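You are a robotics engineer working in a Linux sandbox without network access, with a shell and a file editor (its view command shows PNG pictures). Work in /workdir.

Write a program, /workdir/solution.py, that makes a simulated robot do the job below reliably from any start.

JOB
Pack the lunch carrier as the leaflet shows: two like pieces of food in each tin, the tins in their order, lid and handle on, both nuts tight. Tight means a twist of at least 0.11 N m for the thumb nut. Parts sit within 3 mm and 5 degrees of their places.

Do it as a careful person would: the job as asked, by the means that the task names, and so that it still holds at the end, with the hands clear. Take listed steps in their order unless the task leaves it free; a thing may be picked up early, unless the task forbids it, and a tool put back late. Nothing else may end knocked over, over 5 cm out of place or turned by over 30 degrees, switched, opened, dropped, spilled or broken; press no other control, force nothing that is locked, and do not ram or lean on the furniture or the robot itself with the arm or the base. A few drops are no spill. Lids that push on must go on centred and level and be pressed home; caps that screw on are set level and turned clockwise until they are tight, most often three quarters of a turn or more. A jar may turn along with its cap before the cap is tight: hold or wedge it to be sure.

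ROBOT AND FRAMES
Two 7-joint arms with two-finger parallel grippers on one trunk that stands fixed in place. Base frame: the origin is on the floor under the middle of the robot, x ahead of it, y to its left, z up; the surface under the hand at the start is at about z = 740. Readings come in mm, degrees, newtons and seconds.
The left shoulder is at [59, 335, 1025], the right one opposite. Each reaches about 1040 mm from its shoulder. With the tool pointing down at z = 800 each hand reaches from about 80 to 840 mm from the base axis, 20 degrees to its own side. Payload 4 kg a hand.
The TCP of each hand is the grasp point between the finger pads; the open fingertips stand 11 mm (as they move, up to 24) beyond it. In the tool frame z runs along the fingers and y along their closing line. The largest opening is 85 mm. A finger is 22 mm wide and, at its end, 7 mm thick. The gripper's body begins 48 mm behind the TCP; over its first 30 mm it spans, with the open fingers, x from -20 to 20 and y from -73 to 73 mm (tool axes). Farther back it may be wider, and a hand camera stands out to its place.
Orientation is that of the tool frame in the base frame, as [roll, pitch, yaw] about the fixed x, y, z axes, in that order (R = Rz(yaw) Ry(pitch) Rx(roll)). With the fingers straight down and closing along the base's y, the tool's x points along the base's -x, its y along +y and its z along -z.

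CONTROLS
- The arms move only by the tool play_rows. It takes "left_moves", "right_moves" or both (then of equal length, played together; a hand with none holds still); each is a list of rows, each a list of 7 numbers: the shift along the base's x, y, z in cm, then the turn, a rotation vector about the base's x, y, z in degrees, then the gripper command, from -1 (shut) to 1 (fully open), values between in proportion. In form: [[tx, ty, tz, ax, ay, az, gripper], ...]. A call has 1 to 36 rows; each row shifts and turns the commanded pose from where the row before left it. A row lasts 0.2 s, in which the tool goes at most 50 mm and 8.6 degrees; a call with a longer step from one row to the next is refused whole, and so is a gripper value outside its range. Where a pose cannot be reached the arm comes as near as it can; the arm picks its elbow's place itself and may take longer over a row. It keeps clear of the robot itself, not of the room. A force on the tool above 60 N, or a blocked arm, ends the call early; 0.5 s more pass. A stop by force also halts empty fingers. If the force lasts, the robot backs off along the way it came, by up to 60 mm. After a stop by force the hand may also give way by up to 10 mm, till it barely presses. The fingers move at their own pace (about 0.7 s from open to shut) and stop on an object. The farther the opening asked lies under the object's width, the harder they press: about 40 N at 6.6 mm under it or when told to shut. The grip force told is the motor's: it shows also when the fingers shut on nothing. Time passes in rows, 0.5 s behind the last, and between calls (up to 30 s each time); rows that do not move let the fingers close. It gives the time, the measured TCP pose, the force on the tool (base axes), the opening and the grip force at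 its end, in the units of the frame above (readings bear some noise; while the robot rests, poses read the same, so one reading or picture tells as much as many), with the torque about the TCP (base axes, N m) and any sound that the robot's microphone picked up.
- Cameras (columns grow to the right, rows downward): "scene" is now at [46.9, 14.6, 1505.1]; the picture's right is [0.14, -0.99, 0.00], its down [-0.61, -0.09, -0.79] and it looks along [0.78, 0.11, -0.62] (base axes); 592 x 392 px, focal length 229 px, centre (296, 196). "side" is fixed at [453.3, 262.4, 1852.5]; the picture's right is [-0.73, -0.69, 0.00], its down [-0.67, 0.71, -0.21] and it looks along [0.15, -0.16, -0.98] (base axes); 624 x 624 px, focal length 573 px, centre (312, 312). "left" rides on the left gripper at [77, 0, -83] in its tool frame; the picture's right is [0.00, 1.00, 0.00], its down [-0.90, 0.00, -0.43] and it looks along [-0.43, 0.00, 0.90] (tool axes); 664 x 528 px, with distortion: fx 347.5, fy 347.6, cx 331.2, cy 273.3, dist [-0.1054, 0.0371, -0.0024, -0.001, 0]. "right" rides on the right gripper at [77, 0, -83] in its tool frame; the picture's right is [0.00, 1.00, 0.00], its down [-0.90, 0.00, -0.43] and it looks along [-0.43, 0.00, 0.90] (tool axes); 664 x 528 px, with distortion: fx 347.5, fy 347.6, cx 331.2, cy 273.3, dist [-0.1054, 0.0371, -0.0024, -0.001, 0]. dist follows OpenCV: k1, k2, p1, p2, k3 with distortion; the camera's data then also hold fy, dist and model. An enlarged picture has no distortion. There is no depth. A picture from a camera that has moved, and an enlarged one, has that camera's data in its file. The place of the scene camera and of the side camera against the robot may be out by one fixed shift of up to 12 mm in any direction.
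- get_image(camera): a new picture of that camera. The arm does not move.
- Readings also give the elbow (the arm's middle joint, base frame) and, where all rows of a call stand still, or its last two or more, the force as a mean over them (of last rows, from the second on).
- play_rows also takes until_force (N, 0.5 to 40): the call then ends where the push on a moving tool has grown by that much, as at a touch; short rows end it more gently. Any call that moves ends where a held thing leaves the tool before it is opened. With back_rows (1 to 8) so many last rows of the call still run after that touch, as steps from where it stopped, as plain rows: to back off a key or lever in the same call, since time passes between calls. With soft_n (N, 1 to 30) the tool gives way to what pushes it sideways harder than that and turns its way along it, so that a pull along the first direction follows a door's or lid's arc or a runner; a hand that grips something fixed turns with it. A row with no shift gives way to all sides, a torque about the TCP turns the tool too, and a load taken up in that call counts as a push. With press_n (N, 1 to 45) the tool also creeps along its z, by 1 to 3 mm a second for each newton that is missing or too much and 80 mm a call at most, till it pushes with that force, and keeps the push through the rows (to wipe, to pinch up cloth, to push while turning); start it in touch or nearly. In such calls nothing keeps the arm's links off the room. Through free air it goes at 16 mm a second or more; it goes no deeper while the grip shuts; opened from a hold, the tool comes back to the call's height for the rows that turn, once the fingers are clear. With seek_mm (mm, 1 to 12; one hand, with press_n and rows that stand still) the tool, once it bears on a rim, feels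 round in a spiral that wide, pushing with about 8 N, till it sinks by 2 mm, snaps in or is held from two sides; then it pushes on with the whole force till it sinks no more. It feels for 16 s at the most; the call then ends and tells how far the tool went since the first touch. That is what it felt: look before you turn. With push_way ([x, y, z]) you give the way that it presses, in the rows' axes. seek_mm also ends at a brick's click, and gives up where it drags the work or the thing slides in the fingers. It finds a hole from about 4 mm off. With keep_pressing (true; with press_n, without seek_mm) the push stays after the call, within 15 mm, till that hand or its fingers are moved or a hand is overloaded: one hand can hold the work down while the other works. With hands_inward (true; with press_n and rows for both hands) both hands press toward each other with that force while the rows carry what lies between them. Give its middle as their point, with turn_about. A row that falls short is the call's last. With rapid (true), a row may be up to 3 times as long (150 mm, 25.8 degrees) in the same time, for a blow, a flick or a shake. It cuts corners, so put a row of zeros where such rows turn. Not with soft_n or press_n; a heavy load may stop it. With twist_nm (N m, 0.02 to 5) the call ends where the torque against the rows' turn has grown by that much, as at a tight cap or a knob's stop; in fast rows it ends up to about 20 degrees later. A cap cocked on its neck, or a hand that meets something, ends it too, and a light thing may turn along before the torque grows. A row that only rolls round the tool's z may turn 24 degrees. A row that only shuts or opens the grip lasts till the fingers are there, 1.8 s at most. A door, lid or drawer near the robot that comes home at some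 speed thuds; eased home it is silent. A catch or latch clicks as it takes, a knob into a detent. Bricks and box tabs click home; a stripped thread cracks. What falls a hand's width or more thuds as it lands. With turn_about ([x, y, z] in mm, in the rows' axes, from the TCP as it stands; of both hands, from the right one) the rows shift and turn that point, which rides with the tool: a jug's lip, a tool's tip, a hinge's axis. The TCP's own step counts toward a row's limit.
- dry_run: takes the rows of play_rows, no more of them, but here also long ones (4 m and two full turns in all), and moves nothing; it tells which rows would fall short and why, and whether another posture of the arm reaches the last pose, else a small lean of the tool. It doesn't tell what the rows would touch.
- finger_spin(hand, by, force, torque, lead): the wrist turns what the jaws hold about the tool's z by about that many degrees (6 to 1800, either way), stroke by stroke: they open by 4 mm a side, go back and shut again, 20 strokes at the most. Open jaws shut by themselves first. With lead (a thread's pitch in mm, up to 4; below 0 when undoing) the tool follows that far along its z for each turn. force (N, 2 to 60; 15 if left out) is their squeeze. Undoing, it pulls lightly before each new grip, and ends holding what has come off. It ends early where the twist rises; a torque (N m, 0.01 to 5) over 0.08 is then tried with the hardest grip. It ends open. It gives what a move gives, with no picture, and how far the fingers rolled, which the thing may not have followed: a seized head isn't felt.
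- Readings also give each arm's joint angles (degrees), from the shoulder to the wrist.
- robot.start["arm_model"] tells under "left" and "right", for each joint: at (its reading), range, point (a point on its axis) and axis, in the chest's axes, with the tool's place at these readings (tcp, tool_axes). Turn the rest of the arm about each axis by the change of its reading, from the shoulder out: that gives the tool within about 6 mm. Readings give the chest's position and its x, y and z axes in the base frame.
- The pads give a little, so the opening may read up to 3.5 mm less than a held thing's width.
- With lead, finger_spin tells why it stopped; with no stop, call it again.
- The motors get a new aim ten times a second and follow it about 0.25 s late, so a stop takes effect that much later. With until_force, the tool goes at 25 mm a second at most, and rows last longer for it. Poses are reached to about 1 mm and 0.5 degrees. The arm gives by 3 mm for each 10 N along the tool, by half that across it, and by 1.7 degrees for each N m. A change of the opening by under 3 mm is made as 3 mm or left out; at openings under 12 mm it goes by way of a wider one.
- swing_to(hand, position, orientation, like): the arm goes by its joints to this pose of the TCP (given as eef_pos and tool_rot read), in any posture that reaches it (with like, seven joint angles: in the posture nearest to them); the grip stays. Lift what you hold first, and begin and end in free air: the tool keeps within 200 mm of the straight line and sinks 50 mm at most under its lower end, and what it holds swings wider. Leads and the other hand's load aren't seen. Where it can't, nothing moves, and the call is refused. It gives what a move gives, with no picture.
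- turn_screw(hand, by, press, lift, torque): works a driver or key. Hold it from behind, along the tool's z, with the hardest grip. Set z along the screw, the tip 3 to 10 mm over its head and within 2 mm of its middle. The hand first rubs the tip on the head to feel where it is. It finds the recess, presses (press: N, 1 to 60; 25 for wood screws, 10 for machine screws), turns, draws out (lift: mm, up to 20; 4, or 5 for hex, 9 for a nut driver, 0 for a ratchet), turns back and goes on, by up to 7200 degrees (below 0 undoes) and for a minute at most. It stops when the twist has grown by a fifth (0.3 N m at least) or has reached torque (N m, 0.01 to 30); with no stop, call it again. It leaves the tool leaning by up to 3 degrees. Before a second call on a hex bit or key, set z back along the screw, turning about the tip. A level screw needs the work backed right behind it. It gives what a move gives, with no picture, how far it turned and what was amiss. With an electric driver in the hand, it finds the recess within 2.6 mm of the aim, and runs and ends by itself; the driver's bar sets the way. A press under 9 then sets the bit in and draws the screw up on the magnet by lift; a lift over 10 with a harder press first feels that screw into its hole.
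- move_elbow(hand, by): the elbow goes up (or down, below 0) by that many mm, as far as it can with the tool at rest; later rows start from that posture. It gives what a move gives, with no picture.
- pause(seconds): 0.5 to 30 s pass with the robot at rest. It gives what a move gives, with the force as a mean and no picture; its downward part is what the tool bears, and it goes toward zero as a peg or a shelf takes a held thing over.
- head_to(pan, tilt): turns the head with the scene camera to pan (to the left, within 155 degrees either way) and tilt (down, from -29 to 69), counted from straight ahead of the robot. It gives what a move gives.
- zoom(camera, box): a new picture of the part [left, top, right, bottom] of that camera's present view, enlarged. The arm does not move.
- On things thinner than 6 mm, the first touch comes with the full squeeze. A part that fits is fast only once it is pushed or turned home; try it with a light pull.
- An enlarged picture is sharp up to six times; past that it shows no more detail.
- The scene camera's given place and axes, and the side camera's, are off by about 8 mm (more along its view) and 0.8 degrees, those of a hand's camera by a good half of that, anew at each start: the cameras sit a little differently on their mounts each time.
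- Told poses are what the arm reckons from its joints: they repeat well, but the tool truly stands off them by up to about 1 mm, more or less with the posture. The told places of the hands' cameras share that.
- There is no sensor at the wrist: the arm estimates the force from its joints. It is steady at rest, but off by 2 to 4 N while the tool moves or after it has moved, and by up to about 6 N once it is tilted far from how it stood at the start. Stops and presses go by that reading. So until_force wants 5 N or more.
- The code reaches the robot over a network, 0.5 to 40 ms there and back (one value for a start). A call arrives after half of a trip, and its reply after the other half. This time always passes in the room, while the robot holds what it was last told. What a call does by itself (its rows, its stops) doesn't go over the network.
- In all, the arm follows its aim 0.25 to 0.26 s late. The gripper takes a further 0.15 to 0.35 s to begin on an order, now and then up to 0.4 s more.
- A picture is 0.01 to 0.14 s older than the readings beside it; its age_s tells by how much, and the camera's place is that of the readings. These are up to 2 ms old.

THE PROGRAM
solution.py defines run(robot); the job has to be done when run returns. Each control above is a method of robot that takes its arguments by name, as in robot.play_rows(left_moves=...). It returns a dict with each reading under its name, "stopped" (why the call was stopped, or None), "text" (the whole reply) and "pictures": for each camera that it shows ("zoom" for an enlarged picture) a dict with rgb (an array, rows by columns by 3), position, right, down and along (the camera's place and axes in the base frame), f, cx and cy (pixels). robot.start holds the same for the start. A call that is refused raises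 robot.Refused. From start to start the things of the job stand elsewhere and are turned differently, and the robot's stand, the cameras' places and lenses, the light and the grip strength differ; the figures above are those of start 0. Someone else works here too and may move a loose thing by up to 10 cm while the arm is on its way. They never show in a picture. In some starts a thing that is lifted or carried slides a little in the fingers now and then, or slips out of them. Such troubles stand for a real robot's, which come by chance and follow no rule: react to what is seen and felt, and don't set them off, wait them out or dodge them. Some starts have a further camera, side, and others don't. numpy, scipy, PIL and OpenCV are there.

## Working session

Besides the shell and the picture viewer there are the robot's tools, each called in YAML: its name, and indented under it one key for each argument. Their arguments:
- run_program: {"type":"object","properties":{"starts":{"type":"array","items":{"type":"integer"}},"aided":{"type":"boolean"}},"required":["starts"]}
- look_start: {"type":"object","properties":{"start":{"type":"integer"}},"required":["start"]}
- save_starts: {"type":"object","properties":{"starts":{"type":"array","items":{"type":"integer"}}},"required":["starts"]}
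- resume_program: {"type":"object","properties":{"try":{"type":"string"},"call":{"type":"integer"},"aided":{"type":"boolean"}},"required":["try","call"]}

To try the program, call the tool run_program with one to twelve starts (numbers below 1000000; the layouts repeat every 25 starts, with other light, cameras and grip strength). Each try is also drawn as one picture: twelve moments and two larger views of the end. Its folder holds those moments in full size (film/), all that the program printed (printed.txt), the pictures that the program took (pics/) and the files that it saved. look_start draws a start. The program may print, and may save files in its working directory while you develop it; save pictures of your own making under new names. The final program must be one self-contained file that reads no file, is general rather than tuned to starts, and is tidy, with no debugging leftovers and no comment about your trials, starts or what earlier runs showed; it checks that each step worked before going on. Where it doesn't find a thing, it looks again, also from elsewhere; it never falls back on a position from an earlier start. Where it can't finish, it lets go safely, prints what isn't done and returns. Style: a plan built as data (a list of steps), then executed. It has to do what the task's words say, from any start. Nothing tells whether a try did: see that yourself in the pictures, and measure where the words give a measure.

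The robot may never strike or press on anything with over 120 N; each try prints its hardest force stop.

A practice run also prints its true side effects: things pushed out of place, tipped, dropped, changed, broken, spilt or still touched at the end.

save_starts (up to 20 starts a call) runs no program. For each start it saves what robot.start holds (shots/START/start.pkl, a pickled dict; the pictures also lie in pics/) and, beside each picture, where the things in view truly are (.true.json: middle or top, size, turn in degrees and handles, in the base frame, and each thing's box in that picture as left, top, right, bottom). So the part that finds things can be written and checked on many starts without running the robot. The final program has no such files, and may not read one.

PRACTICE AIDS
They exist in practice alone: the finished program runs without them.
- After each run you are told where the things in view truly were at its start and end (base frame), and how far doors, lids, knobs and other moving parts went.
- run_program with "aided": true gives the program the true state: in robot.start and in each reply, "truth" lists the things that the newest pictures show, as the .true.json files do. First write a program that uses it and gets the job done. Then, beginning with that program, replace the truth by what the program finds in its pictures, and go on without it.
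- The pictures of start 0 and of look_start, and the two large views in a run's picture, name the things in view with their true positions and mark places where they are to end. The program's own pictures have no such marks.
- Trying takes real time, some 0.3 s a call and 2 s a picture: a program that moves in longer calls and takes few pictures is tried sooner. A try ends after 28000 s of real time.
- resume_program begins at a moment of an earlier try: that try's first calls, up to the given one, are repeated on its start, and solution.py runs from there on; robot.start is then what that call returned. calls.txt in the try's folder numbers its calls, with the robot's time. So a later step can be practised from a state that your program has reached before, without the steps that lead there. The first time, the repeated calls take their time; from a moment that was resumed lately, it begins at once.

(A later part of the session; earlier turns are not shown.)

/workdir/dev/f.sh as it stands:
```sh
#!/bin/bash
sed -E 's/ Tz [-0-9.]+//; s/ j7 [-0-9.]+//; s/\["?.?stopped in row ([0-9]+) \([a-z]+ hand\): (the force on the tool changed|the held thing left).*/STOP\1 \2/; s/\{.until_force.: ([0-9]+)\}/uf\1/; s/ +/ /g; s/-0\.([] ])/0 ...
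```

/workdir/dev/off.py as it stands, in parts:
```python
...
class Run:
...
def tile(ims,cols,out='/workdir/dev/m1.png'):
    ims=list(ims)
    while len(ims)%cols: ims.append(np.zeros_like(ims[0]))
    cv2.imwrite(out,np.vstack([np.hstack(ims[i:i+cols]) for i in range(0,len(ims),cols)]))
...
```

```bash
cd /workdir && awk '/XX  turn #738/{p=1} /#760 /{p=0} p' runs/034_start82/log.txt | dev/f.sh 170; python3 - <<'EOF'
import sys; sys.path.insert(0,'dev')
from off import *
R=Run('034_start82'); 
ims=[cv2.imread(R.file[n]) for n in (695,699,758,760)]
tile([cv2.resize(i,None,fx=.8,fy=.8) for i in ims],2)
EOF
```

```text
XX turn #738 r w24 -45 tw-86 -> 62 tw-18 [ 685. -215. 762.] left 73
 #739 r 1124.4 n3 [ 477.1 -134.1 1030.6] [179.8 -20. 17.6] [1.5 0.6 0.2] g 42.1 0.1 
 #740 r 1126.8 n0 [ 449.9 -380.1 1020.3] [179.8 0 0. ] [1.6 1.1 0.8] g 42.1 0.1 
 #741 r 1132.2 n24 [ 641.3 -155.8 806.5] [-179.9 45.1 -90.2] [ 1.1 -1.8 2.1] g 42.1 0.1 
 #742 r 1134.9 n11 [ 642.6 -157.4 767. ] [-180. 45.1 -89.8] [ 1.7 -1. 4. ] g 42.1 0.4 uf7 
 #743 r 1140.7 n2 [ 642.2 -157.7 768. ] [179.7 45.1 -90.4] [-0.2 -1.7 5.3] g 28.4 28.1 
 #744 r 1141.4 n1 [ 642.2 -157.7 768. ] [179.7 45.1 -90.4] [-0.2 -1.3 5.4] g 28.4 28.3 
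 #745 r 1142.1 n1 [ 642.2 -157.7 768. ] [179.7 45.1 -90.4] [-0.2 -1.4 5.2] g 28.4 28.0 
 #746 r 1142.9 n1 [ 642.2 -157.7 768. ] [179.7 45.1 -90.4] [-0.3 -1.5 5.2] g 28.4 28.4 
 #747 r 1144.7 n2 [ 642.2 -157.8 767.8] [179.5 45.1 -90.3] [ 1.3 -0.1 0.7] g 41.6 0.0 
 #748 r 1150.4 n2 [ 641.9 -157.8 767.9] [179.3 45.2 -90.5] [-0.3 -0.1 1.3] g 26.7 27.8 
 #749 r 1151.1 n1 [ 641.9 -157.8 767.9] [179.4 45.2 -90.5] [-0.5 -0.3 1.2] g 26.7 27.8 
 #750 r 1151.9 n1 [ 641.9 -157.8 767.9] [179.4 45.2 -90.5] [-0.5 0 1.2] g 26.7 28.3 
 #751 r 1152.6 n1 [ 641.9 -157.8 767.9] [179.4 45.2 -90.5] [-0.4 -0.2 1.2] g 26.7 28.6 
 #752 r 1159.7 n33 [ 686.2 -215. 772.3] [179.1 -62.1 1.3] [ 2.1 -0.7 0.7] g 16.7 0.0 ['heard: thud']
 #753 r 1160.9 n3 [ 685.3 -215. 763. ] [-179.8 -62.1 -0.2] [ 1.8 -0.8 0.7] g 16.7 0.0 uf6 
 #754 r 1162.4 n2 [ 685.4 -215. 762.9] [-179.8 -62.1 -0.2] [ 1.8 -0.4 0.5] g 41.6 0.1 
 #755 r 1164.9 n9 [ 684.8 -214.4 1030. ] [-179.8 -62.1 -0.2] [ 1.5 -1. -0.4] g 41.6 0.0 
 #756 r 1170.3 n0 [ 450.4 -379.8 1019.8] [-179.9 -0.2 0 ] [1.5 0.7 1.3] g 41.6 0.0 
 #757 r 1172.7 n9 [ 585.6 -340.9 1020.1] [179.8 -19.7 10.2] [ 1.8 -0.5 -0.4] g 41.6 0.2 
 #759 r 1175.0 n9 [ 750.2 -275.6 1020. ] [179.9 -20. 10.2] [ 1.4 -0.2 -0.2] g 41.6 0.1 
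 #761 r 1177.4 n9 [ 685.7 -112.8 1019.7] [-179.8 -20.1 10.2] [1.8 0.8 1.3] g 41.6 0.0 
 #763 r 1179.8 n9 [ 521.5 -177.1 1020.2] [-179.8 -20.1 10.2] [1.2 0.6 1.9] g 41.6 0.0 
XX rummage nut #764 [(0.87, 647, -73, 748, 180), (0.68, 647, -73, 748, 0), (0.59, 647, -74, 752, 90)] true ([648.0, -72.0, 748.0], 180)
 #765 r 1184.4 n7 [ 569.9 -204.7 979.1] [179.7 -20. 23.8] [ 1.2 -0.1 0.7] g 41.6 0.0 
 #767 r 1186.8 n9 [ 696.3 -117.5 979. ] [-179.7 -19.9 23.6] [ 2.3 -0.6 0.4] g 41.6 0.0 
 #769 r 1189.2 n9 [607.6 9. 979.3] [179.8 -19.8 23.8] [ 1.8 -1.5 0.9] g 41.6 0.1 
 #771 r 1191.6 n9 [482. -79.2 979.2] [179.9 -20.3 23.8] [1.9 0.7 1.6] g 41.6 0.1 
XX rummage nut #772 [(0.95, 647, -73, 748, 180), (0.78, 647, -73, 748, 0), (0.62, 649, -71, 752, 90)] true ([648.0, -72.0, 748.0], 180)
XX turn #772 r w24 62 tw93 -> -45 tw-80 [ 685. -227. 766.] left 73
 #773 r 1209.7 n3 [ 481.9 -78.9 1030.2] [179.9 -20.3 23.7] [ 1.3 -0.4 0.1] g 41.6 0.1 
 #774 r 1212.0 n0 [ 449.9 -380.4 1020.2] [-179.8 0 0.2] [2.4 1.3 0.9] g 41.6 0.0 
 #775 r 1217.6 n25 [646.8 -87.7 802.7] [-179.9 -62.3 89.7] [ 1.1 -1.6 -0.5] g 41.6 0.0 
 #776 r 1220.7 n11 [646.4 -87.3 765.7] [-179.9 -61.8 89.8] [ 1.5 -2.2 1.5] g 41.6 0.1 uf7 STOP11 the force on the tool changed
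 #777 r 1222.5 n2 [646.3 -87.3 765.7] [-179.9 -61.8 89.8] [ 1.4 -2. 0.6] g 23.2 22.4 
 #778 r 1223.3 n1 [646.3 -87.3 765.7] [-179.9 -61.8 89.8] [ 1.3 -2. 0.6] g 23.2 22.6 
 #779 r 1224.0 n1 [646.3 -87.3 765.7] [-179.9 -61.8 89.8] [ 1.4 -2. 0.7] g 23.2 22.0 
 #780 r 1224.8 n1 [646.3 -87.3 765.7] [-179.9 -61.8 89.8] [ 1.6 -2.1 0.7] g 23.2 22.3 
 #781 r 1232.5 n36 [ 683.8 -227.2 931.4] [-179.8 45. -89.9] [ 1.9 -0.3 2. ] g 23.2 22.4 
 #782 r 1234.2 n6 [ 683.9 -227.4 777.8] [-179.9 44.9 -89.9] [ 1.2 -1.4 0.5] g 23.2 22.1 
 #783 r 1235.4 n3 [ 685.1 -227.2 765.8] [-179.9 44.9 -90. ] [ 1.8 -1.1 1.2] g 23.2 22.3 uf6 
 #784 r 1236.9 n2 [ 684.7 -227.2 766. ] [-179.9 44.9 -90. ] [ 1.4 -1.5 1.1] g 42.4 0.1 
 #785 r 1239.3 n9 [ 684.5 -226.4 1030.3] [180. 45.1 -90.1] [ 0.9 -1.8 0.3] g 42.4 0.0 
 #786 r 1244.2 n0 [ 449.8 -380.4 1020.4] [179.9 -0.2 -0.1] [ 2.3 -0.9 1.4] g 42.4 0.0 
 #787 r 1246.5 n9 [ 571.4 -339.6 1019.5] [-179.9 -19.7 10.7] [1.9 0.3 1.4] g 42.4 0.0 
 #789 r 1248.9 n9 [ 734.1 -275.2 1019.8] [-179.9 -19.9 10.6] [1.2 0.3 0.9] g 42.4 0.1 
 #791 r 1251.3 n9 [ 668.8 -110.5 1020.4] [179.7 -20.1 10.7] [ 0.7 -0.8 0.9] g 42.4 0.0 
 #793 r 1253.7 n9 [ 505.4 -176.8 1019.7] [-179.7 -20.2 10.5] [3.1 0.7 1.5] g 42.4 0.0 
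XX rummage nut #794 [(0.65, 684, -202, 752, 90), (0.49, 684, -200, 748, 180)] true ([685.0, -202.0, 752.0], 90)
 #795 r 1258.8 n9 [ 579.6 -324.4 978.7] [179.7 -19.8 10.7] [1.6 0.4 0.7] g 42.4 0.2 
 #797 r 1261.3 n9 [ 723. -265.1 979.2] [-179.7 -20.2 11. ] [2.2 0.4 2.3] g 42.4 0.0 
 #799 r 1263.7 n9 [ 664.8 -119.8 979.1] [179.8 -20.1 11. ] [1.5 0.3 0.7] g 42.4 0.0 
 #801 r 1266.1 n9 [ 520.4 -179.1 979.2] [179.9 -19.8 10.5] [2.1 0.4 1.3] g 42.4 0.1 
XX rummage nut #802 [(0.67, 684, -202, 752, 90), (0.46, 684, -201, 748, 180)] true ([685.0, -202.0, 752.0], 90)
XX turn #802 r w24 -25 tw66 -> 55 tw-18 [ 671. -215. 764.] left 10
 #803 r 1283.6 n3 [ 520.3 -179.5 1030.3] [179.9 -19.8 10.5] [1.8 0.5 0.6] g 42.4 0.1 
 #804 r 1285.8 n0 [ 449.2 -380.7 1019.9] [180. -0.1 0 ] [3. 0.7 2. ] g 42.4 0.1 
 #805 r 1290.9 n23 [ 684.3 -192.9 807.5] [179.8 25.2 89.1] [2.5 0.1 1.2] g 42.4 0.0 
 #806 r 1293.5 n10 [ 684.4 -192.4 767.6] [180. 24.8 89.2] [ 3.7 -0.2 1.9] g 42.4 0.0 uf7 
 #807 r 1295.0 n2 [ 684.6 -192.7 768.7] [180. 24.8 89.2] [ 3.2 -0.2 3.6] g 23.2 22.4 
 #808 r 1295.8 n1 [ 684.6 -192.7 768.7] [180. 24.8 89.2] [ 3.3 -0.4 3.7] g 23.2 22.2 
 #809 r 1296.5 n1 [ 684.6 -192.7 768.7] [180. 24.8 89.2] [ 3.1 -0.3 3.9] g 23.2 22.3 
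 #810 r 1297.2 n1 [ 684.6 -192.7 768.7] [180. 24.8 89.2] [ 3.2 -0.2 3.8] g 23.2 22.9 
 #811 r 1304.2 n32 [ 671.3 -215.2 774.7] [179.8 -55. 0.4] [2.5 0 0.7] g 23.2 22.4 
 #812 r 1305.4 n3 [ 671.1 -214.9 764. ] [179.8 -55. 0.4] [2.3 0.6 0.6] g 23.2 22.7 uf6 
 #813 r 1306.9 n2 [ 671. -214.8 764. ] [179.8 -55. 0 ] [2.8 1.4 0.5] g 42.4 0.1 
 #814 r 1309.2 n9 [ 671. -214.4 1031.2] [179.9 -55. -0.1] [ 2.2 -0.1 0.1] g 42.4 0.1 
 #815 r 1313.8 n0 [ 449.8 -380.4 1019.9] [-179.9 -0.1 -0.1] [2.7 1.1 0.9] g 42.4 0.2 
 #816 r 1316.2 n9 [ 569.4 -343.6 1020.1] [179.8 -19.6 10.8] [1.9 0.8 0.3] g 42.4 0.0 
 #818 r 1318.8 n10 [ 737.2 -277.2 1019.5] [-179.7 -20.4 10.1] [1.7 0.1 1.1] g 42.4 0.1 
 #820 r 1321.4 n10 [ 670.2 -108.8 1020.6] [180. -19.9 10.5] [2.3 0.4 1.4] g 42.4 0.1 
 #822 r 1324.0 n10 [ 502.2 -176.3 1019.9] [180. -19.9 10.5] [1.1 0.8 1.7] g 42.4 0.0 
XX rummage nut #823 [(0.95, 683, -214, 748, 0), (0.79, 683, -214, 748, 180), (0.56, 682, -215, 752, 90)] true ([683.0, -214.0, 748.0], 0)
 #824 r 1329.1 n9 [ 573.9 -331.3 979.3] [179.8 -19.9 10.6] [1.7 0.8 0.8] g 42.4 0.1 
 #826 r 1331.5 n9 [ 724.8 -270.7 979. ] [179.8 -20.1 10.5] [2.4 0.3 1. ] g 42.4 0.0 
 #828 r 1333.9 n9 [ 664.9 -120.3 979. ] [-179.9 -20.1 10.6] [1.9 0 1.3] g 42.4 0.1 
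 #830 r 1336.3 n9 [ 514. -180.6 978.8] [-179.9 -20.1 10.6] [2.4 0.5 2.1] g 42.4 0.0 
XX rummage nut #831 [(0.95, 683, -214, 748, 0), (0.79, 683, -214, 748, 180), (0.55, 685, -213, 752, 90)] true ([683.0, -214.0, 748.0], 0)
 #832 r 1339.2 n2 [ 514.1 -181.1 1000.7] [-179.9 -20.1 10.6] [2.8 0 1.6] g 42.4 0.1 
 #833 r 1341.3 n8 [ 611. -233. 999.5] [179.8 -22. 14.8] [2. 0 2.1] g 42.4 0.2 
 follow nut_sh v1 q0.97 [ 682.9 -214.1 740. ] y-0.0 t0.0 d[ 0.3 -0.1 0 ][ 0 0 0] | err [-0.1 -0.1 0 ] yaw -21.0 ttilt 0
 #835 r 1344.3 n12 [ 676.5 -216.2 812.8] [179.9 -21.7 15.3] [1.8 0.1 2. ] g 42.4 0.1 
 approach nut_sh v1 q0.81 [ 683.3 -214.5 740. ] y-165.0 t0.0 d[-0.3 0.5 0 ][ 0 0 0] | err [ 0.3 -0.5 0 ] yaw -6.0 ttilt 0
 approach nut_sh v2 q0.89 [ 683.2 -214.5 740. ] y-165.0 t0.0 d[ 0.1 -0.1 0 ][ 0 0 0] | err [ 0.2 -0.5 0 ] yaw -6.0 ttilt 0
 #837 r 1347.4 n12 [ 677.6 -216. 768.7] [-179.6 -22.2 15.1] [ 3. -0.2 0.7] g 42.4 0.0 uf7 
 #838 r 1349.4 n2 [ 677.5 -215.9 768.5] [-179.6 -22.2 14.6] [3.4 0.1 1. ] g 24.8 28.0 
 #839 r 1350.2 n1 [ 677.5 -215.9 768.5] [-179.6 -22.2 14.6] [3.5 0.3 1.2] g 24.8 28.3 
 #840 r 1350.9 n1 [ 677.5 -215.9 768.5] [-179.6 -22.2 14.6] [3.4 0.3 1.1] g 24.8 28.3 
 #841 r 1351.6 n1 [ 677.5 -215.9 768.5] [-179.6 -22.2 14.6] [3.3 0.3 1.1] g 24.8 27.9 
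 #842 r 1353.0 n4 [ 677.1 -216. 793.9] [-179.7 -22.2 14.6] [ 1.8 -0.2 0.6] g 24.8 28.3 
 look nut_sh v1 q0.69 [ 683.1 -214.4 765.6] y-164.9 t0.1 d[-0.3 0 0.1][0 -0.1 0 ] | err [ 0.1 -0.4 0.6] yaw -6.9 ttilt 1
 look nut_sh v1 q0.72 [ 683. -214.4 766.5] y-164.9 t1.8 d[ 0.2 0 -0.3][ 0 0.2 0 ] | err [ 0.2 -0.3 1.5] yaw -6.9 ttilt 1
 #844 r 1357.3 n18 [616.8 2.6 980.1] [-179.7 -22.3 64.2] [ 1. -1.2 0.8] g 24.8 28.2 
 look nut_sh v1 q0.74 [619.5 8.3 951.8] y-115.4 t0.1 d[-0.3 0 0.1][ 0 -0.1 0 ] | err [ 0.5 -0.7 0.3] yaw -6.4 ttilt 0
 look nut_sh v1 q0.75 [619.3 7.9 952.6] y-115.3 t2.5 d[ 0.2 0 -0.5][0. 0.2 0 ] | err [ 0.5 -0.8 1.1] yaw -6.3 ttilt 0
 follow shape v1 q0.76 [607.3 105.8 739.4] y64.5 t0.0 d[ 0.7 -0.1 -1.6][0 0 0.3] | err [ 0.3 -2.2 -0.6] yaw -0.5 ttilt 0
 #846 r 1359.6 n8 [572. 32.7 925.7] [-179.7 -22.4 64.2] [ 1.5 -0.2 1.7] g 24.8 28.2 
 look nut_sh v1 q0.74 [574.7 38.3 897.2] y-115.4 t0.2 d[-0.2 0 0 ][ 0 0 0] | err [-0.3 -0.7 0.2] yaw -6.4 ttilt 0
 look nut_sh v1 q0.77 [576. 41. 901.9] y-115.4 t6.4 d[-0.1 -0.1 -0.4][0. 0.2 0 ] | err [0.6 1.2 4.8] yaw -6.4 ttilt 0
 aim shape v2 q0.76 [607.4 106.1 739.5] y64.5 t0.0 d[ 0.4 0 0.1][0 0 0] | err [ 0.4 -1.9 -0.5] yaw -0.5 ttilt 0
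 aim near_r v2 q0.58 [607.6 106.4 739.5] y64.5 t0.0 d[-1.2 0 0. ][0 0 0] | err [ 0.6 -1.6 -0.5] yaw -0.5 ttilt 0
 #848 r 1360.9 n2 [577.7 30.4 926.3] [-179.7 -22.3 64.2] [0.7 0.3 1.6] g 24.3 26.7 
 #849 r 1363.5 n11 [577.7 30.7 914.5] [-179.4 -22.1 63.7] [ 1.9 -1.4 2.7] g 23.2 24.8 uf7 STOP10 the force on the tool changed
 #850 r 1364.5 n2 [577.5 30.6 919.2] [-179.4 -22.2 63.7] [ 2. -0.4 0.7] g 23.2 23.8 
 look nut_sh v1 q0.76 [579.8 35.5 889.9] y-115.8 t0.2 d[0.4 0.1 0.2][0 0 0] | err [-0.2 -0.5 -0.6] yaw -22.8 ttilt 2
 look nut_sh v1 q0.76 [580.6 37.1 892.8] y-115.8 t3.2 d[0 0 -0.3][0 0.2 0 ] | err [0.4 0.6 2.3] yaw -22.8 ttilt 2
 #852 r 1365.5 n2 [573.1 34. 918.1] [-179.5 -22.2 64.2] [ 2.8 -0.4 1.3] g 23.2 24.3 
 #853 r 1367.8 n12 [572.7 33.5 909.1] [-179.6 -22.3 63.7] [ 1.6 -0.5 2.5] g 23.2 24.3 uf9 STOP9 the force on the tool changed
 look nut_sh v1 q0.71 [575.1 38.7 880. ] y-115.8 t0.0 d[ 0.2 0 0.3][ 0 -0.1 0 ] | err [ 0.1 -0.3 -1. ] yaw -22.8 ttilt 0
 look nut_sh v1 q0.71 [575. 38.5 881.5] y-115.7 t2.7 d[ 0.1 0 -0.5][0. 0.2 0 ] | err [ 0.2 -0.2 0.5] yaw -22.7 ttilt 0
 #855 r 1369.3 n2 [572.7 33.5 909.1] [-179.6 -22.2 63.7] [ 1.5 -0.1 1.6] g 33.5 0.0 
 #856 r 1370.4 n3 [572.6 33.9 954.1] [-179.6 -22.2 63.7] [1.5 0.4 1.7] g 33.5 0.1 
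 #858 r 1372.6 n8 [ 548.6 -17.8 1007.5] [-179.6 -22.2 63.7] [ 2.9 -0.4 1.2] g 33.5 0.2 
 inspect nut_sh v2 q0.91 [575.2 38.8 880.5] y-115.9 t0.0 d[-0.1 0 0 ][ 0 0 0] | err [ 0.2 -0.2 -0.5] yaw -22.9 ttilt 0
 inspect nut_sh v2 q0.91 [575.2 38.8 880.7] y-115.9 t0.0 d[0 0 0.2][0. 0 0.] | err [ 0.2 -0.2 -0.3] yaw -22.9 ttilt 0
 inspect shape v2 q0.84 [607.7 106.3 739.4] y64.3 t0.0 d[0 -0.2 -0.1][0 0 -0.2] | err [ 0.7 -0.7 -0.6] yaw -0.7 ttilt 0
== run the second nut down #859 t1372.6 cpu171
 #860 r 1376.4 n15 [ 449.2 -380.2 1019.5] [-179.8 0.1 0.3] [ 2.7 -0.5 1.6] g 33.5 0.0 
 #861 l 1380.4 n15 [ 599.3 102.6 1019.9] [-179.9 0.1 24.4] [-0.1 0.1 -1.4] g 33.5 0.0 
 follow shape v1 q0.79 [607.4 106.2 738.6] y64.6 t0.0 d[-0.2 0.3 -0.8][0 0 0.3] | err [ 0.4 -0.8 -1.4] yaw -0.4 ttilt 0
 #863 l 1382.7 n8 [575.2 39.4 937.7] [179.8 -0.1 24.5] [ 1. 0.8 -1.3] g 33.5 0.0 
 gauge nut_sh v1 q0.93 [574.9 39.1 880.5] y64.6 t0.0 d[0.5 0.5 0.5][ 0 0. 0] | err [-0.1 0.1 -0.5] yaw -22.4 ttilt 0
 gauge shape v1 q0.72 [606.9 106.8 739. ] y64.6 t0.0 d[-0.1 0.2 0 ][0 0 0.1] | err [-0.1 -0.2 -1. ] yaw -0.4 ttilt 0
 #865 l 1384.6 n6 [574.8 38.1 938.2] [-179.9 0.3 104.8] [ 1.6 -0.2 -0.7] g 33.5 0.1 
 gauge nut_sh v2 q0.91 [575.3 39.3 881.2] y64.6 t0.0 d[ 0.3 -0.2 0.7][ 0 0. 0] | err [0.3 0.3 0.2] yaw -22.4 ttilt 0
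 gauge shape v2 q0.68 [607.2 106.9 739. ] y64.7 t0.0 d[-0.2 0 0 ][0 0 0.1] | err [ 0.2 -0.1 -1. ] yaw -0.3 ttilt 0
 #867 l 1386.8 n8 [575.4 39.4 908.7] [-179.9 -0.3 104.6] [ 1. -0.2 -0.3] g 33.5 0.1 uf7 
 #868 l 1388.6 n2 [575.1 39.3 908.8] [-179.9 -0.3 104.6] [ 0.8 0 -0.3] g 23.2 24.4 
 #869 l 1390.4 n6 [575.4 39.3 908.6] [179.9 -0.1 24.7] [ 1.8 -1.5 -1.2] g 23.2 24.7 {'twist_nm': 0.4} 
 #870 l 1391.7 n2 [575.5 39.8 908.5] [179.9 -0.1 24.7] [ 0.9 0.8 -1. ] g 33.2 0.1 
 gauge nut_sh v1 q0.79 [575.4 39.3 881.6] y64.6 t0.0 d[0 -0.1 0.4][ 0 0. 0] | err [0.4 0.3 0.6] yaw 62.6 ttilt 0
 gauge shape v1 q0.63 [606.3 107.1 739. ] y65.4 t0.0 d[-0.2 -0.3 0 ][ 0 0. -0.3] | err [-0.7 0.1 -1. ] yaw 0.4 ttilt 0
 #872 l 1393.7 n6 [575.3 39.2 909. ] [179.9 0.3 105.6] [ 2.1 0.5 -1. ] g 33.2 0.0 
 gauge nut_sh v2 q0.83 [575.2 39.2 881.4] y64.6 t0.0 d[-0.2 0.1 -0.1][0 0 0] | err [0.2 0.2 0.4] yaw 62.6 ttilt 0
 gauge shape v2 q0.64 [607.6 106.4 739. ] y64.1 t0.0 d[ 0.1 -0.4 0 ][ 0 0 -0.3] | err [ 0.6 -0.6 -1. ] yaw -0.9 ttilt 0
 #874 l 1396.0 n2 [575.1 38.9 909. ] [179.8 0.3 105.6] [ 2. 0.5 -0.8] g 24.0 28.3 
 #875 l 1397.7 n6 [575.3 39.2 908.7] [-180. -0.4 24. ] [-0.4 -1.5 -0.5] g 23.2 25.5 {'twist_nm': 0.4} 
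 #876 l 1399.0 n2 [575.4 39.7 908.8] [-180. -0.4 24.1] [ 0.4 0.7 -0.8] g 33.2 0.1 
 gauge nut_sh v1 q0.78 [575.5 39.3 881.7] y64.6 t0.0 d[ 0.2 -0.3 0.2][ 0 0. 0] | err [0.5 0.3 1.7] yaw -27.4 ttilt 0
 gauge shape v1 q0.59 [608. 106.4 739. ] y64.0 t0.0 d[-0.1 -0.1 0 ][ 0 0. -0.1] | err [ 1. -0.6 -1. ] yaw -1.0 ttilt 0
 #878 l 1400.9 n6 [575.6 39. 908.9] [-179.9 0.2 104.2] [ 2. 0.1 -0.7] g 33.2 0.2 
 gauge nut_sh v2 q0.84 [575.2 39.2 881.2] y64.6 t0.0 d[-0.2 0.3 -0.4][ 0 0. 0] | err [0.2 0.2 1.2] yaw -27.4 ttilt 0
 gauge shape v2 q0.64 [607.8 106.4 739. ] y63.9 t0.0 d[ 0.2 -0.1 0 ][ 0 0 -0.1] | err [ 0.8 -0.6 -1. ] yaw -1.1 ttilt 0
 #880 l 1403.2 n2 [575.4 39.4 909.1] [-179.8 0.2 104.1] [ 1.8 0.4 -0.7] g 24.3 27.8 
 #881 l 1406.2 n6 [575.1 39.2 908.8] [-179.9 -0.2 24.2] [ 1.1 1.6 -1.3] g 23.2 25.1 {'twist_nm': 0.4} 
 #882 l 1407.5 n2 [575.1 39.2 908.8] [180. -0.2 24.2] [ 1.4 1.6 -1.3] g 33.2 0.1 
 gauge nut_sh v1 q0.80 [575.9 39.6 881.3] y64.6 t0.0 d[ 0.7 -0.5 0.1][ 0 0. 0] | err [0.9 0.6 1.3] yaw 62.6 ttilt 0
 gauge shape v1 q0.64 [607.3 107.2 739. ] y64.8 t0.0 d[-0.1 0 0 ][0 0 -0.1] | err [ 0.3 0.2 -1. ] yaw -0.2 ttilt 0
 #884 l 1409.4 n6 [575.9 39.7 908.5] [179.9 0.3 105. ] [ 1.4 1.1 -1.2] g 33.2 0.1 
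 gauge nut_sh v2 q0.84 [575.3 39.4 880.7] y64.6 t0.0 d[-0.4 0.4 -0.6][0 0 0] | err [0.3 0.4 0.7] yaw 62.6 ttilt 0
 gauge shape v2 q0.64 [607.9 106.8 739. ] y63.9 t0.0 d[ 0.3 0.1 0 ][ 0 0 0.1] | err [ 0.9 -0.2 -1. ] yaw -1.1 ttilt 0
 #886 l 1411.5 n2 [575.8 39.5 908.6] [-179.9 0.3 104.9] [-1.1 0.6 -0.7] g 24.0 27.8 
 #887 l 1413.3 n6 [576.8 39.6 908.4] [179.8 -0.2 23.9] [ 2.6 -1.4 0.2] g 23.2 25.6 {'twist_nm': 0.4} 
 #888 l 1414.6 n2 [576.1 39.9 907.8] [179.8 -0.2 24.4] [ 1.1 1.4 -0.9] g 33.2 0.0 
 gauge nut_sh v1 q0.79 [576.3 39.1 880.9] y64.6 t0.0 d[0.2 0.5 0.2][ 0 0. 0] | err [0.3 0.1 0.9] yaw -27.4 ttilt 0
 gauge shape v1 q0.66 [607.4 107.1 739. ] y65.0 t0.0 d[-0.1 0.3 0 ][0 0 0.1] | err [ 0.4 0.1 -1. ] yaw 0.0 ttilt 0
 #890 l 1416.5 n6 [575.7 39.3 908.4] [-180. 0.2 105.4] [ 1.4 1.3 -1.8] g 33.2 0.1 
< truncated lines 158-413 >
...stopped in row 4 (left hand): the torque grew by the amount asked;
 #1097 l 1686.7 n4 [575.8 39.5 902.8] [180. -0.2 70. ] [ 1.7 0.1 -1.5] g 23.2 24.3 {'twist_nm': 0.3} ['stopped in row 4 (left hand): the torque grew by the amount asked; 
 #1098 l 1688.0 n2 [575.9 39.5 902.8] [180. -0.2 70. ] [ 1.9 -0.2 -1.4] g 33.5 0.1 
 #1099 l 1689.4 n4 [575.3 38.6 903.3] [-179.8 0.2 24.9] [ 3.1 -0.2 -1.9] g 33.5 0.1 
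 gauge nut_sh v1 q0.77 [575.6 38.5 875.8] y65.2 t0.0 d[ 0 -0.4 0.4][ 0 0. 0] | err [0.6 0.5 0.8] yaw 17.2 ttilt 0
 gauge shape v1 q0.63 [608.2 105.6 739. ] y63.5 t0.0 d[-0.2 -0.5 0 ][ 0 0. -0.5] | err [ 1.2 -0.4 -1. ] yaw -1.5 ttilt 0
 #1101 l 1691.6 n5 [575.8 38.8 902.6] [179.8 -0.2 104. ] [ 1.1 0.1 -1.4] g 33.5 0.1 
 gauge nut_sh v2 q0.82 [575.4 38.4 875.6] y65.2 t0.0 d[-0.2 0.2 -0.2][0 0 0] | err [0.4 0.4 0.6] yaw 17.2 ttilt 0
 gauge shape v2 q0.65 [607.9 105.6 739. ] y63.5 t0.0 d[ 0.1 0.1 0 ][0 0 0.1] | err [ 0.9 -0.4 -1. ] yaw -1.5 ttilt 0
 #1103 l 1693.3 n5 [ 575.7 39.2 1000.4] [179.8 -0.1 104. ] [ 2.8 0.2 -1. ] g 33.5 0.0 
 #1104 l 1701.0 n36 [ 613. 107.1 1020.7] [-179.9 0.2 -147.6] [ 1.1 0.4 -1.1] g 33.5 0.0 
 #1105 l 1702.3 n4 [ 614.5 108.7 1021. ] [ 179.9 -0.2 -154.8] [ 2.4 0 -2. ] g 33.5 0.1 
 follow shape v1 q0.78 [607.3 105.7 739.2] y63.9 t0.0 d[-0.2 0.6 0.2][0 0 0.4] | err [ 0.3 -0.3 -0.8] yaw -1.1 ttilt 0
 #1107 l 1704.9 n9 [638.1 174.7 933.2] [-180. 0.3 -154.8] [ 1.8 0.2 -0.5] g 33.5 0.0 
 gauge nut_sh v1 q0.81 [638. 174.1 875.9] y63.7 t0.0 d[0.6 0.4 0.2][0 0 0] | err [0 0.1 0.9] yaw 50.7 ttilt 0
 gauge shape v1 q0.74 [608.1 104.4 739.2] y65.2 t0.0 d[ 0.1 -0.4 0 ][0 0 0.3] | err [ 1.1 -1.6 -0.8] yaw 0.2 ttilt 0
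 #1109 l 1707.0 n6 [638.3 174.2 933.4] [180. -0.1 -73. ] [ 1.1 -0.2 -1.2] g 33.5 0.0 
 gauge nut_sh v2 q0.85 [638.3 174.2 875.3] y63.7 t0.0 d[ 0.2 -0.3 -0.5][ 0 0 0] | err [0.3 0.2 0.3] yaw 50.7 ttilt 0
 gauge shape v2 q0.76 [607.6 104.9 739.2] y64.5 t0.0 d[ 0 -0.4 0 ][0. 0 0.3] | err [ 0.6 -1.1 -0.8] yaw -0.5 ttilt 0
 #1111 l 1709.3 n8 [638.5 174.5 902.6] [179.9 0 -74. ] [ 1.7 0 -0.6] g 33.2 0.0 uf7 
 #1112 l 1711.3 n2 [638.5 174.4 903. ] [179.9 0 -74. ] [ 1.7 0.1 -0.6] g 24.8 27.7 
 #1113 l 1712.7 n4 [638.5 174.4 902.9] [-179.9 0 -80.5] [ 1. -0.7 -0.5] g 24.8 28.0 {'twist_nm': 0.3} ['stopped in row 3 (left hand): the torque grew by the amount asked;
 #1114 l 1714.5 n4 [638.6 174.4 902.9] [179.8 0 -91.4] [ 2.2 -0.6 -1. ] g 24.8 28.0 {'twist_nm': 0.3} 
 #1115 l 1715.8 n4 [638.6 174.5 902.8] [-180. 0.1 -102.9] [ 4. -1. 0.4] g 24.8 28.2 {'twist_nm': 0.3} 
 #1116 l 1717.1 n4 [638. 173.9 902.4] [-179.9 0.1 -114.8] [ 5.2 -0.2 -0.7] g 24.3 26.4 {'twist_nm': 0.3} 
 #1117 l 1718.5 n4 [638.1 174.2 902.3] [ 179.9 -0.3 -126.1] [ 3. -0.2 0.1] g 23.2 23.2 {'twist_nm': 0.3} 
 #1118 l 1721.0 n4 [638. 174.2 902.3] [-179.9 0.2 -137.4] [ 2.3 -0.8 -2.8] g 23.2 23.5 {'twist_nm': 0.3} 
 #1119 l 1722.7 n4 [639. 173.2 902.7] [-180. -0.1 -148.8] [ 3.6 -3.7 -2.8] g 23.2 23.7 {'twist_nm': 0.3} 
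 #1120 l 1723.7 n2 [638.6 173.1 903. ] [-179.7 0 -153.5] [ 3.6 -4.9 -2.5] g 23.5 24.7 {'twist_nm': 0.3} 
 #1121 l 1726.6 n2 [639.5 173.1 901.5] [-179.9 0.1 -154.1] [ 2.2 -0.9 0 ] g 33.5 0.1 
 gauge nut_sh v1 q0.77 [639.6 172.9 875.6] y63.7 t0.0 d[-0.6 -0.2 0.2][0 0 0] | err [-0.4 -0.1 0.6] yaw -78.3 ttilt 0
 gauge shape v1 q0.75 [608.5 103.8 739.2] y64.1 t0.0 d[0.1 0.5 0 ][0 0 -0.4] | err [ 1.5 -2.2 -0.8] yaw 0.1 ttilt 0
 #1123 l 1728.7 n5 [638.2 174.6 904.4] [179.8 -0.1 -74.4] [ 1.4 0.3 -1.1] g 33.5 0.0 
 gauge nut_sh v2 q0.85 [639.7 172.9 875.3] y63.7 t0.0 d[ 0.1 -0.2 -0.2][ 0 0 0] | err [-0.3 -0.1 0.3] yaw -78.3 ttilt 0
 gauge shape v2 q0.69 [607.6 104.2 739.2] y63.3 t0.0 d[-0.1 -0.2 0 ][0. 0 0.2] | err [ 0.6 -1.8 -0.8] yaw -0.7 ttilt 0
 #1125 l 1730.4 n5 [ 638.3 174.9 1001.1] [179.9 -0.2 -74.5] [ 1.4 0.4 -1.2] g 33.5 0.0 
 #1126 l 1734.7 n19 [ 599. 100.7 1018.8] [179.7 -0.1 23.9] [ 1.7 -0.3 -1.7] g 33.5 0.0 
 follow shape v1 q0.80 [607.8 105. 739. ] y63.2 t0.0 d[-0.7 0.2 -0.2][0 0 -0.1] | err [ 0.8 -1. -1. ] yaw -0.8 ttilt 0
 #1128 l 1737.2 n9 [575. 38.5 933. ] [-179.7 0.3 24. ] [ 2.3 -0.4 -0.2] g 33.5 0.0 
 gauge nut_sh v1 q0.91 [574.7 38.7 875.9] y64.9 t0.0 d[0.5 0.4 0.3][ 0 0. 0] | err [0.7 0.7 0.9] yaw 17.9 ttilt 0
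 gauge shape v1 q0.74 [607.4 105.6 739. ] y63.3 t0.0 d[-0.2 0.2 0 ][0 0 0.1] | err [ 0.4 -0.4 -1. ] yaw -0.7 ttilt 0
 #1130 l 1739.5 n5 [574. 38.4 933.3] [179.9 0 104.1] [ 1.6 0.4 -1.3] g 33.5 0.1 
 gauge nut_sh v2 q0.89 [574.1 38.3 875.3] y64.9 t0.0 d[-0.6 0.4 -0.7][0 0 0] | err [0.1 0.3 0.3] yaw 17.9 ttilt 0
 gauge shape v2 q0.69 [607.5 105.2 739. ] y63.0 t0.0 d[ 0.2 -0.6 0 ][ 0 0 -0.3] | err [ 0.5 -0.8 -1. ] yaw -1.0 ttilt 0
 #1132 l 1741.8 n8 [574.4 38.5 902.8] [179.9 0 103.5] [ 2.5 0.4 -1.2] g 33.5 0.0 uf7 
 #1133 l 1743.9 n2 [574. 38.3 903. ] [-180. 0 103.1] [ 2.6 0.5 -1.3] g 24.3 27.6 
 #1134 l 1744.9 n4 [573.9 38.6 903. ] [179.9 0.1 101.9] [ 1.9 1. -1.5] g 24.3 28.2 {'twist_nm': 0.3} ['stopped in row 2 (left hand): the torque grew by the amount asked; 
 #1135 l 1746.6 n4 [574. 38.1 902.9] [-180. 0 90.8] [ 2.2 0.1 -0.6] g 24.8 29.0 {'twist_nm': 0.3} 
 #1136 l 1747.7 n2 [574. 38.1 903. ] [180. 0 90.6] [ 2.4 0 -0.8] g 32.7 0.1 
 #1137 l 1749.4 n5 [574.4 38.9 902.2] [-179.8 0 23.4] [ 1.5 0.7 -0.9] g 32.7 0.0 
 gauge nut_sh v1 q0.77 [574.4 38.3 875.6] y64.9 t0.0 d[ 0.1 -0.3 0.4][ 0 0. 0] | err [0.4 0.3 0.6] yaw 18.9 ttilt 0
 gauge shape v1 q0.66 [607.2 105.3 739. ] y63.4 t0.0 d[-0.1 0.5 0 ][0 0 0.3] | err [ 0.2 -0.7 -1. ] yaw -0.6 ttilt 0
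 #1139 l 1751.5 n6 [574.2 38. 903.2] [179.8 0 104. ] [ 2.4 -0.2 -1.2] g 32.7 0.2 
 gauge nut_sh v2 q0.82 [574. 38.1 875.2] y64.9 t0.0 d[-0.4 0.4 -0.4][0 0 0] | err [0 0.1 0.2] yaw 18.9 ttilt 0
 gauge shape v2 q0.65 [608. 104.6 739. ] y62.4 t0.0 d[ 0.1 0 0 ][ 0 0 0] | err [ 1. -1.4 -1. ] yaw -1.6 ttilt 0
 #1141 l 1753.2 n5 [ 574.2 37.8 1000.4] [179.7 0.1 103.9] [ 2.4 -0.5 -0.9] g 32.7 0.0 
 #1142 l 1761.0 n36 [ 615.4 106.5 1019.9] [-179.8 -0.3 -148.5] [ 2.5 -1.3 -2.3] g 32.7 0.1 
 #1143 l 1762.3 n4 [ 616.7 107.8 1021.2] [-179.7 -0.1 -155.7] [ 2.3 -0.5 -0.7] g 32.7 0.0 
 follow shape v1 q0.77 [607.3 104.8 739.2] y63.0 t0.0 d[-0.2 -0.8 0.2][0 0 -0.9] | err [ 0.3 -1.2 -0.8] yaw -1.0 ttilt 0
 #1145 l 1764.8 n9 [639.2 173.9 932.5] [-179.9 0 -155.6] [ 2.3 0.5 -0.7] g 32.7 0.0 
 gauge nut_sh v1 q0.82 [639.4 173. 875.5] y63.4 t0.0 d[-0.4 0.2 0.2][0 0 0] | err [-0.6 0 0.5] yaw -78.6 ttilt 0
 gauge shape v1 q0.75 [608.2 104.1 739.2] y64.0 t0.0 d[ 0.2 0 0 ][0 0 0] | err [ 1.2 -1.9 -0.8] yaw -0.0 ttilt 0
 #1147 l 1766.9 n6 [639.6 172.8 933.1] [179.6 -0.1 -74. ] [ 0.6 -0.5 -2. ] g 32.7 0.1 
 gauge nut_sh v2 q0.86 [639.8 173.2 875.1] y63.4 t0.0 d[ 0.3 -0.2 -0.4][ 0 0 0] | err [-0.2 0.2 0.1] yaw -78.6 ttilt 0
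 gauge shape v2 q0.79 [607.5 104.6 739.2] y63.1 t0.0 d[-0.1 -0.2 0 ][0 0 0.1] | err [ 0.5 -1.4 -0.8] yaw -0.9 ttilt 0
 #1149 l 1769.2 n8 [639.2 173.3 902.2] [-179.8 0.3 -75.1] [ 0.4 0.1 -2.5] g 32.7 0.0 uf7 
 #1150 l 1771.0 n2 [639.4 173.3 903.3] [-179.8 0.3 -75.5] [0.4 0.4 0.1] g 24.8 28.4 
 #1151 l 1772.1 n4 [639.5 173.2 903.1] [-179.8 -0.1 -78.8] [ 1.5 0.2 -1.8] g 24.8 28.4 {'twist_nm': 0.3} ['stopped in row 3 (left hand): the torque grew by the amount ask
 #1152 l 1774.0 n4 [639.5 173.6 902.9] [-179.8 0 -89.1] [ 2.2 0 -1.3] g 24.8 28.4 {'twist_nm': 0.3} ['stopped in row 4 (left hand): the torque grew by the amount asked; t
 #1153 l 1775.3 n2 [639.5 173.6 902.9] [-179.8 0 -88.5] [ 1.9 -0.4 -1.8] g 32.7 0.0 
 #1154 l 1776.9 n5 [640.1 173.7 902.4] [ 180. 0 -155.2] [ 1.5 0.1 -1.7] g 32.7 0.1 
 gauge nut_sh v1 q0.72 [639.7 172.9 875.4] y63.4 t0.0 d[-0.3 -0.1 0.3][0 0 0] | err [-0.3 -0.1 0.4] yaw -78.6 ttilt 0
 gauge shape v1 q0.71 [608.6 103.9 739.2] y63.9 t0.0 d[0.1 0.1 0 ][0 0 -0.2] | err [ 1.6 -2.1 -0.8] yaw -0.1 ttilt 0
 #1156 l 1779.0 n6 [639.5 171.7 903. ] [179.9 -0.2 -74.3] [ 1.9 -0.2 -1.5] g 32.7 0.1 
 gauge nut_sh v2 q0.83 [639.8 172.8 875.3] y63.4 t0.0 d[ 0 -0.1 -0.1][ 0 0 0] | err [-0.2 -0.2 0.3] yaw -78.6 ttilt 0
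 gauge shape v2 q0.68 [608.6 103.9 739.2] y63.9 t0.0 d[-0.1 0.1 0 ][ 0 0 0] | err [ 1.6 -2.1 -0.8] yaw -0.1 ttilt 0
 #1158 l 1780.7 n5 [ 639.5 172.4 1000. ] [180. -0.3 -74.3] [ 2.1 0.5 -1.3] g 32.7 0.1 
 #1159 l 1785.1 n19 [ 600.8 99.6 1019.6] [-179.9 0.2 24.3] [ 1.6 -0.4 -1.7] g 32.7 0.0 
 follow shape v1 q0.79 [608. 104.9 739.3] y63.1 t0.0 d[ 0.7 -0.5 0.1][0 0 0.7] | err [ 1. -1.1 -0.7] yaw -0.9 ttilt 0
 #1161 l 1787.6 n9 [574.3 37.8 933.1] [-179.9 0.2 24. ] [ 1.8 0.1 -2.1] g 32.7 0.0 
 gauge nut_sh v1 q0.90 [574.4 38.4 875.7] y65.7 t0.0 d[0.2 0.5 0.3][ 0 0. 0] | err [0.4 0.4 0.7] yaw 18.7 ttilt 0
 gauge shape v1 q0.73 [607.4 105.2 739.3] y63.2 t0.0 d[-0.2 0.1 0 ][0 0 0.1] | err [ 0.4 -0.8 -0.7] yaw -0.8 ttilt 0
 #1163 l 1789.8 n5 [574.3 38.3 933.2] [179.8 0 103.4] [ 2. 0 -1.8] g 32.7 0.1 
 gauge nut_sh v2 q0.88 [574. 38.3 875.3] y65.7 t0.0 d[-0.2 0.3 -0.5][ 0 0. 0] | err [0. 0.3 0.3] yaw 18.7 ttilt 0
 gauge shape v2 q0.70 [607.5 105.1 739.3] y63.0 t0.0 d[ 0.2 -0.4 0 ][ 0 0 -0.2] | err [ 0.5 -0.9 -0.7] yaw -1.0 ttilt 0
 #1165 l 1792.0 n8 [573.8 37.9 902.2] [179.8 0 103.3] [ 2.4 -0.2 -1.2] g 32.7 0.0 uf7 
 #1166 l 1793.9 n2 [573.9 37.7 902.5] [179.8 0 103.6] [ 2.1 -0.7 -1.2] g 24.3 28.4 
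 #1167 l 1795.2 n4 [574. 38. 902.4] [-179.9 -0.1 92.5] [ 1.4 -0.7 -1.3] g 24.8 29.2 {'twist_nm': 0.3} 
 #1168 l 1796.6 n2 [574. 38. 902.5] [-179.9 -0.1 92. ] [ 1.6 -0.7 -1.3] g 32.7 0.0 
 #1169 l 1798.2 n5 [574.2 39.6 903.5] [179.9 0 23.4] [ 2.5 -0.2 -2.1] g 32.7 0.1 
 gauge nut_sh v1 q0.76 [574. 38.5 875.6] y65.7 t0.0 d[0.2 0.1 0.3][ 0 0. 0] | err [0 0.5 0.6] yaw 19.7 ttilt 0
 gauge shape v1 q0.63 [607.8 104.9 739.3] y62.6 t0.0 d[-0.2 -0.5 0 ][ 0 0. -0.5] | err [ 0.8 -1.1 -0.7] yaw -1.4 ttilt 0
 #1171 l 1800.0 n5 [573.5 37.2 902.3] [-180. 0 103.2] [ 1.2 -0.7 -1.6] g 32.7 0.0 
 gauge nut_sh v2 q0.83 [573.9 38.4 875.6] y65.7 t0.0 d[-0.2 0.1 0 ][0 0 0] | err [-0.1 0.4 0.6] yaw 19.7 ttilt 0
 gauge shape v2 q0.68 [607.6 104.9 739.3] y62.6 t0.0 d[0. 0 0.][0 0 0.1] | err [ 0.6 -1.1 -0.7] yaw -1.4 ttilt 0
 #1173 l 1801.7 n5 [ 573.7 38.3 1000.6] [180. 0 103.1] [ 1.2 -0.4 -1. ] g 32.7 0.2 
 #1174 l 1809.5 n36 [ 614.9 105.7 1020.6] [-179.6 0.1 -148.2] [ 2.6 -1.7 -1.7] g 32.7 0.1 
 #1175 l 1810.8 n4 [ 615.9 107.8 1022. ] [-179.6 0.1 -155.4] [ 2. -0.2 -1.9] g 32.7 0.1 
 follow shape v1 q0.76 [607.4 104.8 739.5] y62.9 t0.0 d[-0.2 0.2 0.3][0 0 0.3] | err [ 0.4 -1.2 -0.5] yaw -1.1 ttilt 0
 #1177 l 1813.3 n9 [639.7 173.1 932.7] [ 179.7 -0.1 -155.4] [ 1.6 -0.5 -1.2] g 32.7 0.0 
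 gauge nut_sh v1 q0.81 [639.5 172.8 875.8] y62.5 t0.0 d[-0.5 0 0.1][0 0 0] | err [-0.5 -0.2 0.8] yaw -79.5 ttilt 0
 gauge shape v1 q0.75 [608.3 104.1 739.5] y63.8 t0.0 d[ 0.2 0.2 0 ][0 0 -0.1] | err [ 1.3 -1.9 -0.5] yaw -0.2 ttilt 0
 #1179 l 1815.4 n6 [639.6 172.6 932.8] [-179.9 0.1 -74.2] [ 1.9 -0.2 -2.3] g 32.7 0.1 
 gauge nut_sh v2 q0.87 [639.7 172.9 875.5] y62.5 t0.0 d[ 0.2 -0.2 -0.3][ 0 0 0] | err [-0.3 -0.1 0.5] yaw -79.5 ttilt 0
 gauge shape v2 q0.78 [607.6 104.5 739.5] y63.1 t0.0 d[0 -0.4 0 ][0 0 0.3] | err [ 0.6 -1.5 -0.5] yaw -0.9 ttilt 0
 #1181 l 1817.7 n8 [639.8 173. 903.3] [-179.9 0.1 -75.3] [ 1.6 -0.3 -1.7] g 32.7 0.0 uf7 
 #1182 l 1819.6 n2 [639.7 173. 903.4] [-179.9 0.1 -75.3] [ 1.5 -0.3 -1.6] g 24.8 27.5 
 #1183 l 1821.7 n4 [639.8 172.7 903.3] [-179.9 -0.3 -86.5] [1. 0.6 0.4] g 24.8 28.8 {'twist_nm': 0.3} 
 #1184 l 1823.4 n4 [639.9 173. 902.9] [179.9 0.1 -98.3] [ 1. -0.4 0.5] g 24.0 26.4 {'twist_nm': 0.3} 
 #1185 l 1824.7 n4 [640.2 173.2 902.9] [ 180. 0.1 -105.3] [ 2.3 -1. -1.6] g 23.2 24.4 {'twist_nm': 0.3} ['stopped in row 4 (left hand): the torque grew by the amount aske
 #1186 l 1825.7 n4 [640.3 173.3 902.9] [ 180. 0.1 -107. ] [ 1.6 -0.7 -1.4] g 23.2 24.6 {'twist_nm': 0.3} ['stopped in row 3 (left hand): the torque grew by the amount ask
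 #1187 l 1827.0 n2 [640.3 173.4 902.9] [-180. 0.1 -106.5] [ 1.7 -0.8 -1.8] g 33.5 0.1 
 #1188 l 1828.4 n4 [639.4 172.8 903.3] [-179.8 0.2 -155.5] [ 1. -0.2 -1.5] g 33.5 0.0 
 gauge nut_sh v1 q0.74 [639.5 172.9 875.7] y62.5 t0.0 d[-0.1 0.2 0.3][0 0 0] | err [-0.5 -0.1 0.7] yaw -78.5 ttilt 0
 gauge shape v1 q0.74 [608.4 104.2 739.5] y63.8 t0.0 d[0.2 0.3 0 ][0 0 -0.3] | err [ 1.4 -1.8 -0.5] yaw -0.2 ttilt 0
 #1190 l 1830.5 n6 [639.7 172.8 902.4] [179.7 -0.2 -74. ] [ 1. -0.7 -1.7] g 33.5 0.0 
 gauge nut_sh v2 q0.84 [639.8 173. 875.4] y62.5 t0.0 d[ 0.2 -0.2 -0.4][ 0 0 0] | err [-0.2 0 0.4] yaw -78.5 ttilt 0
 gauge shape v2 q0.68 [608.5 104.3 739.5] y63.7 t0.0 d[-0.1 0.2 0 ][0 0 -0.1] | err [ 1.5 -1.7 -0.5] yaw -0.3 ttilt 0
== take the hands away #1191 t1830.5 cpu180
 #1192 l 1834.8 n18 [ 428.9 479.4 1020.2] [180. 0.1 -0.2] [ 1. 0.1 -1.3] g 33.5 0.1 
== probe #1192 t1834.8 cpu180
 #1193 l 1838.3 n15 [ 600.9 100.3 1020.2] [-179.9 0 24.3] [ 1.6 -0.2 -2.3] g 33.5 0.1 
 follow shape v1 q0.78 [608.2 105. 739.6] y63.1 t0.0 d[-0.9 0.6 0.1][0 0 -0.6] | err [ 1.2 -1. -0.4] yaw -0.9 ttilt 0
 #1195 l 1840.8 n9 [575.2 38.6 933. ] [-179.9 0 23.8] [ 1.1 -0.1 -1.7] g 33.5 0.1 
 gauge nut_sh v1 q0.91 [574.7 38.5 876.2] y66.2 t0.0 d[0. 0.4 0.2][ 0 0. 0] | err [0.7 0.5 1.2] yaw 20.2 ttilt 0
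 gauge shape v1 q0.76 [607.7 105.1 739.6] y63.2 t0.0 d[-0.2 0 0 ][0 0 0.] | err [ 0.7 -0.9 -0.4] yaw -0.8 ttilt 0
 #1197 l 1843.1 n5 [575.1 38.9 934.2] [179.7 -0.2 103.4] [ 1.3 -1.1 -1.7] g 33.5 0.1 
 gauge nut_sh v2 q0.88 [574.1 38.3 875.4] y66.2 t0.0 d[-0.4 0.4 -0.8][ 0 0. 0] | err [0.1 0.3 0.4] yaw 20.2 ttilt 0
 gauge shape v2 q0.72 [607.7 105. 739.6] y63.1 t0.0 d[ 0.3 -0.5 0 ][0 0 -0.1] | err [ 0.7 -1. -0.4] yaw -0.9 ttilt 0
 #1199 l 1845.4 n8 [574. 37.8 903.5] [-179.9 0 103.2] [ 1.1 0.4 -1.4] g 33.5 0.1 uf7 
XX open tool 103.2 carrier -116.0 rel 342.0 g 33.5 0.1 []
 #1201 l 1847.0 n2 [574. 37.7 903.4] [-179.9 0.1 103.2] [ 1.1 0.3 -1.3] g 24.3 29.1 
XX shut tool 103.2 carrier -116.0 rel 342.0 g 24.3 29.1 []
 #1203 l 1847.8 n4 [574. 37.7 903.4] [-179.9 0.1 102.9] [ 1.6 0.2 -1.8] g 24.3 28.8 {'twist_nm': 0.15} ['stopped in row 2 (left hand): the torque grew by the amount asked
XX 0.15 True tool 102.9 carrier -116.0 rel 342.0 g 24.3 28.8 []
 #1205 l 1848.7 n4 [574. 37.7 903.4] [-179.9 0.1 102.8] [ 1.6 0 -1.7] g 24.3 29.0 {'twist_nm': 0.2} ['stopped in row 2 (left hand): the torque grew by the amount asked; t
XX 0.2 True tool 102.8 carrier -116.0 rel 342.0 g 24.3 29.0 []
 #1207 l 1849.9 n4 [573.9 37.7 903.3] [180. 0.1 99. ] [ 1.2 -0.9 -2.2] g 24.8 28.9 {'twist_nm': 0.25} ['stopped in row 3 (left hand): the torque grew by the amount asked;
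XX 0.25 True tool 99.0 carrier -116.0 rel 342.0 g 24.8 28.9 []
 #1209 l 1851.7 n4 [573.8 37.6 903.3] [-179.9 0 87.5] [ 0.9 -0.1 -1.2] g 24.8 28.7 {'twist_nm': 0.3} 
XX 0.3 False tool 87.5 carrier -116.0 rel 342.0 g 24.8 28.7 []
 #1211 l 1853.0 n4 [573.7 37.6 903.2] [-179.9 0 75.1] [ 0.6 0 -2. ] g 24.0 28.8 {'twist_nm': 0.4} 
XX 0.4 False tool 75.1 carrier -116.0 rel 342.0 g 24.0 28.8 []
 #1213 l 1854.4 n2 [573.7 37.6 903.3] [-179.9 0 75.1] [ 0.9 0 -2.2] g 32.7 0.1 
 #1214 l 1858.8 n19 [ 429.3 479.8 1020.4] [179.8 0.3 0.2] [ 1.8 -0.9 -1.6] g 32.7 0.1 
!! The lunch carrier is packed.
== end #1214 t1858.8 cpu181
```

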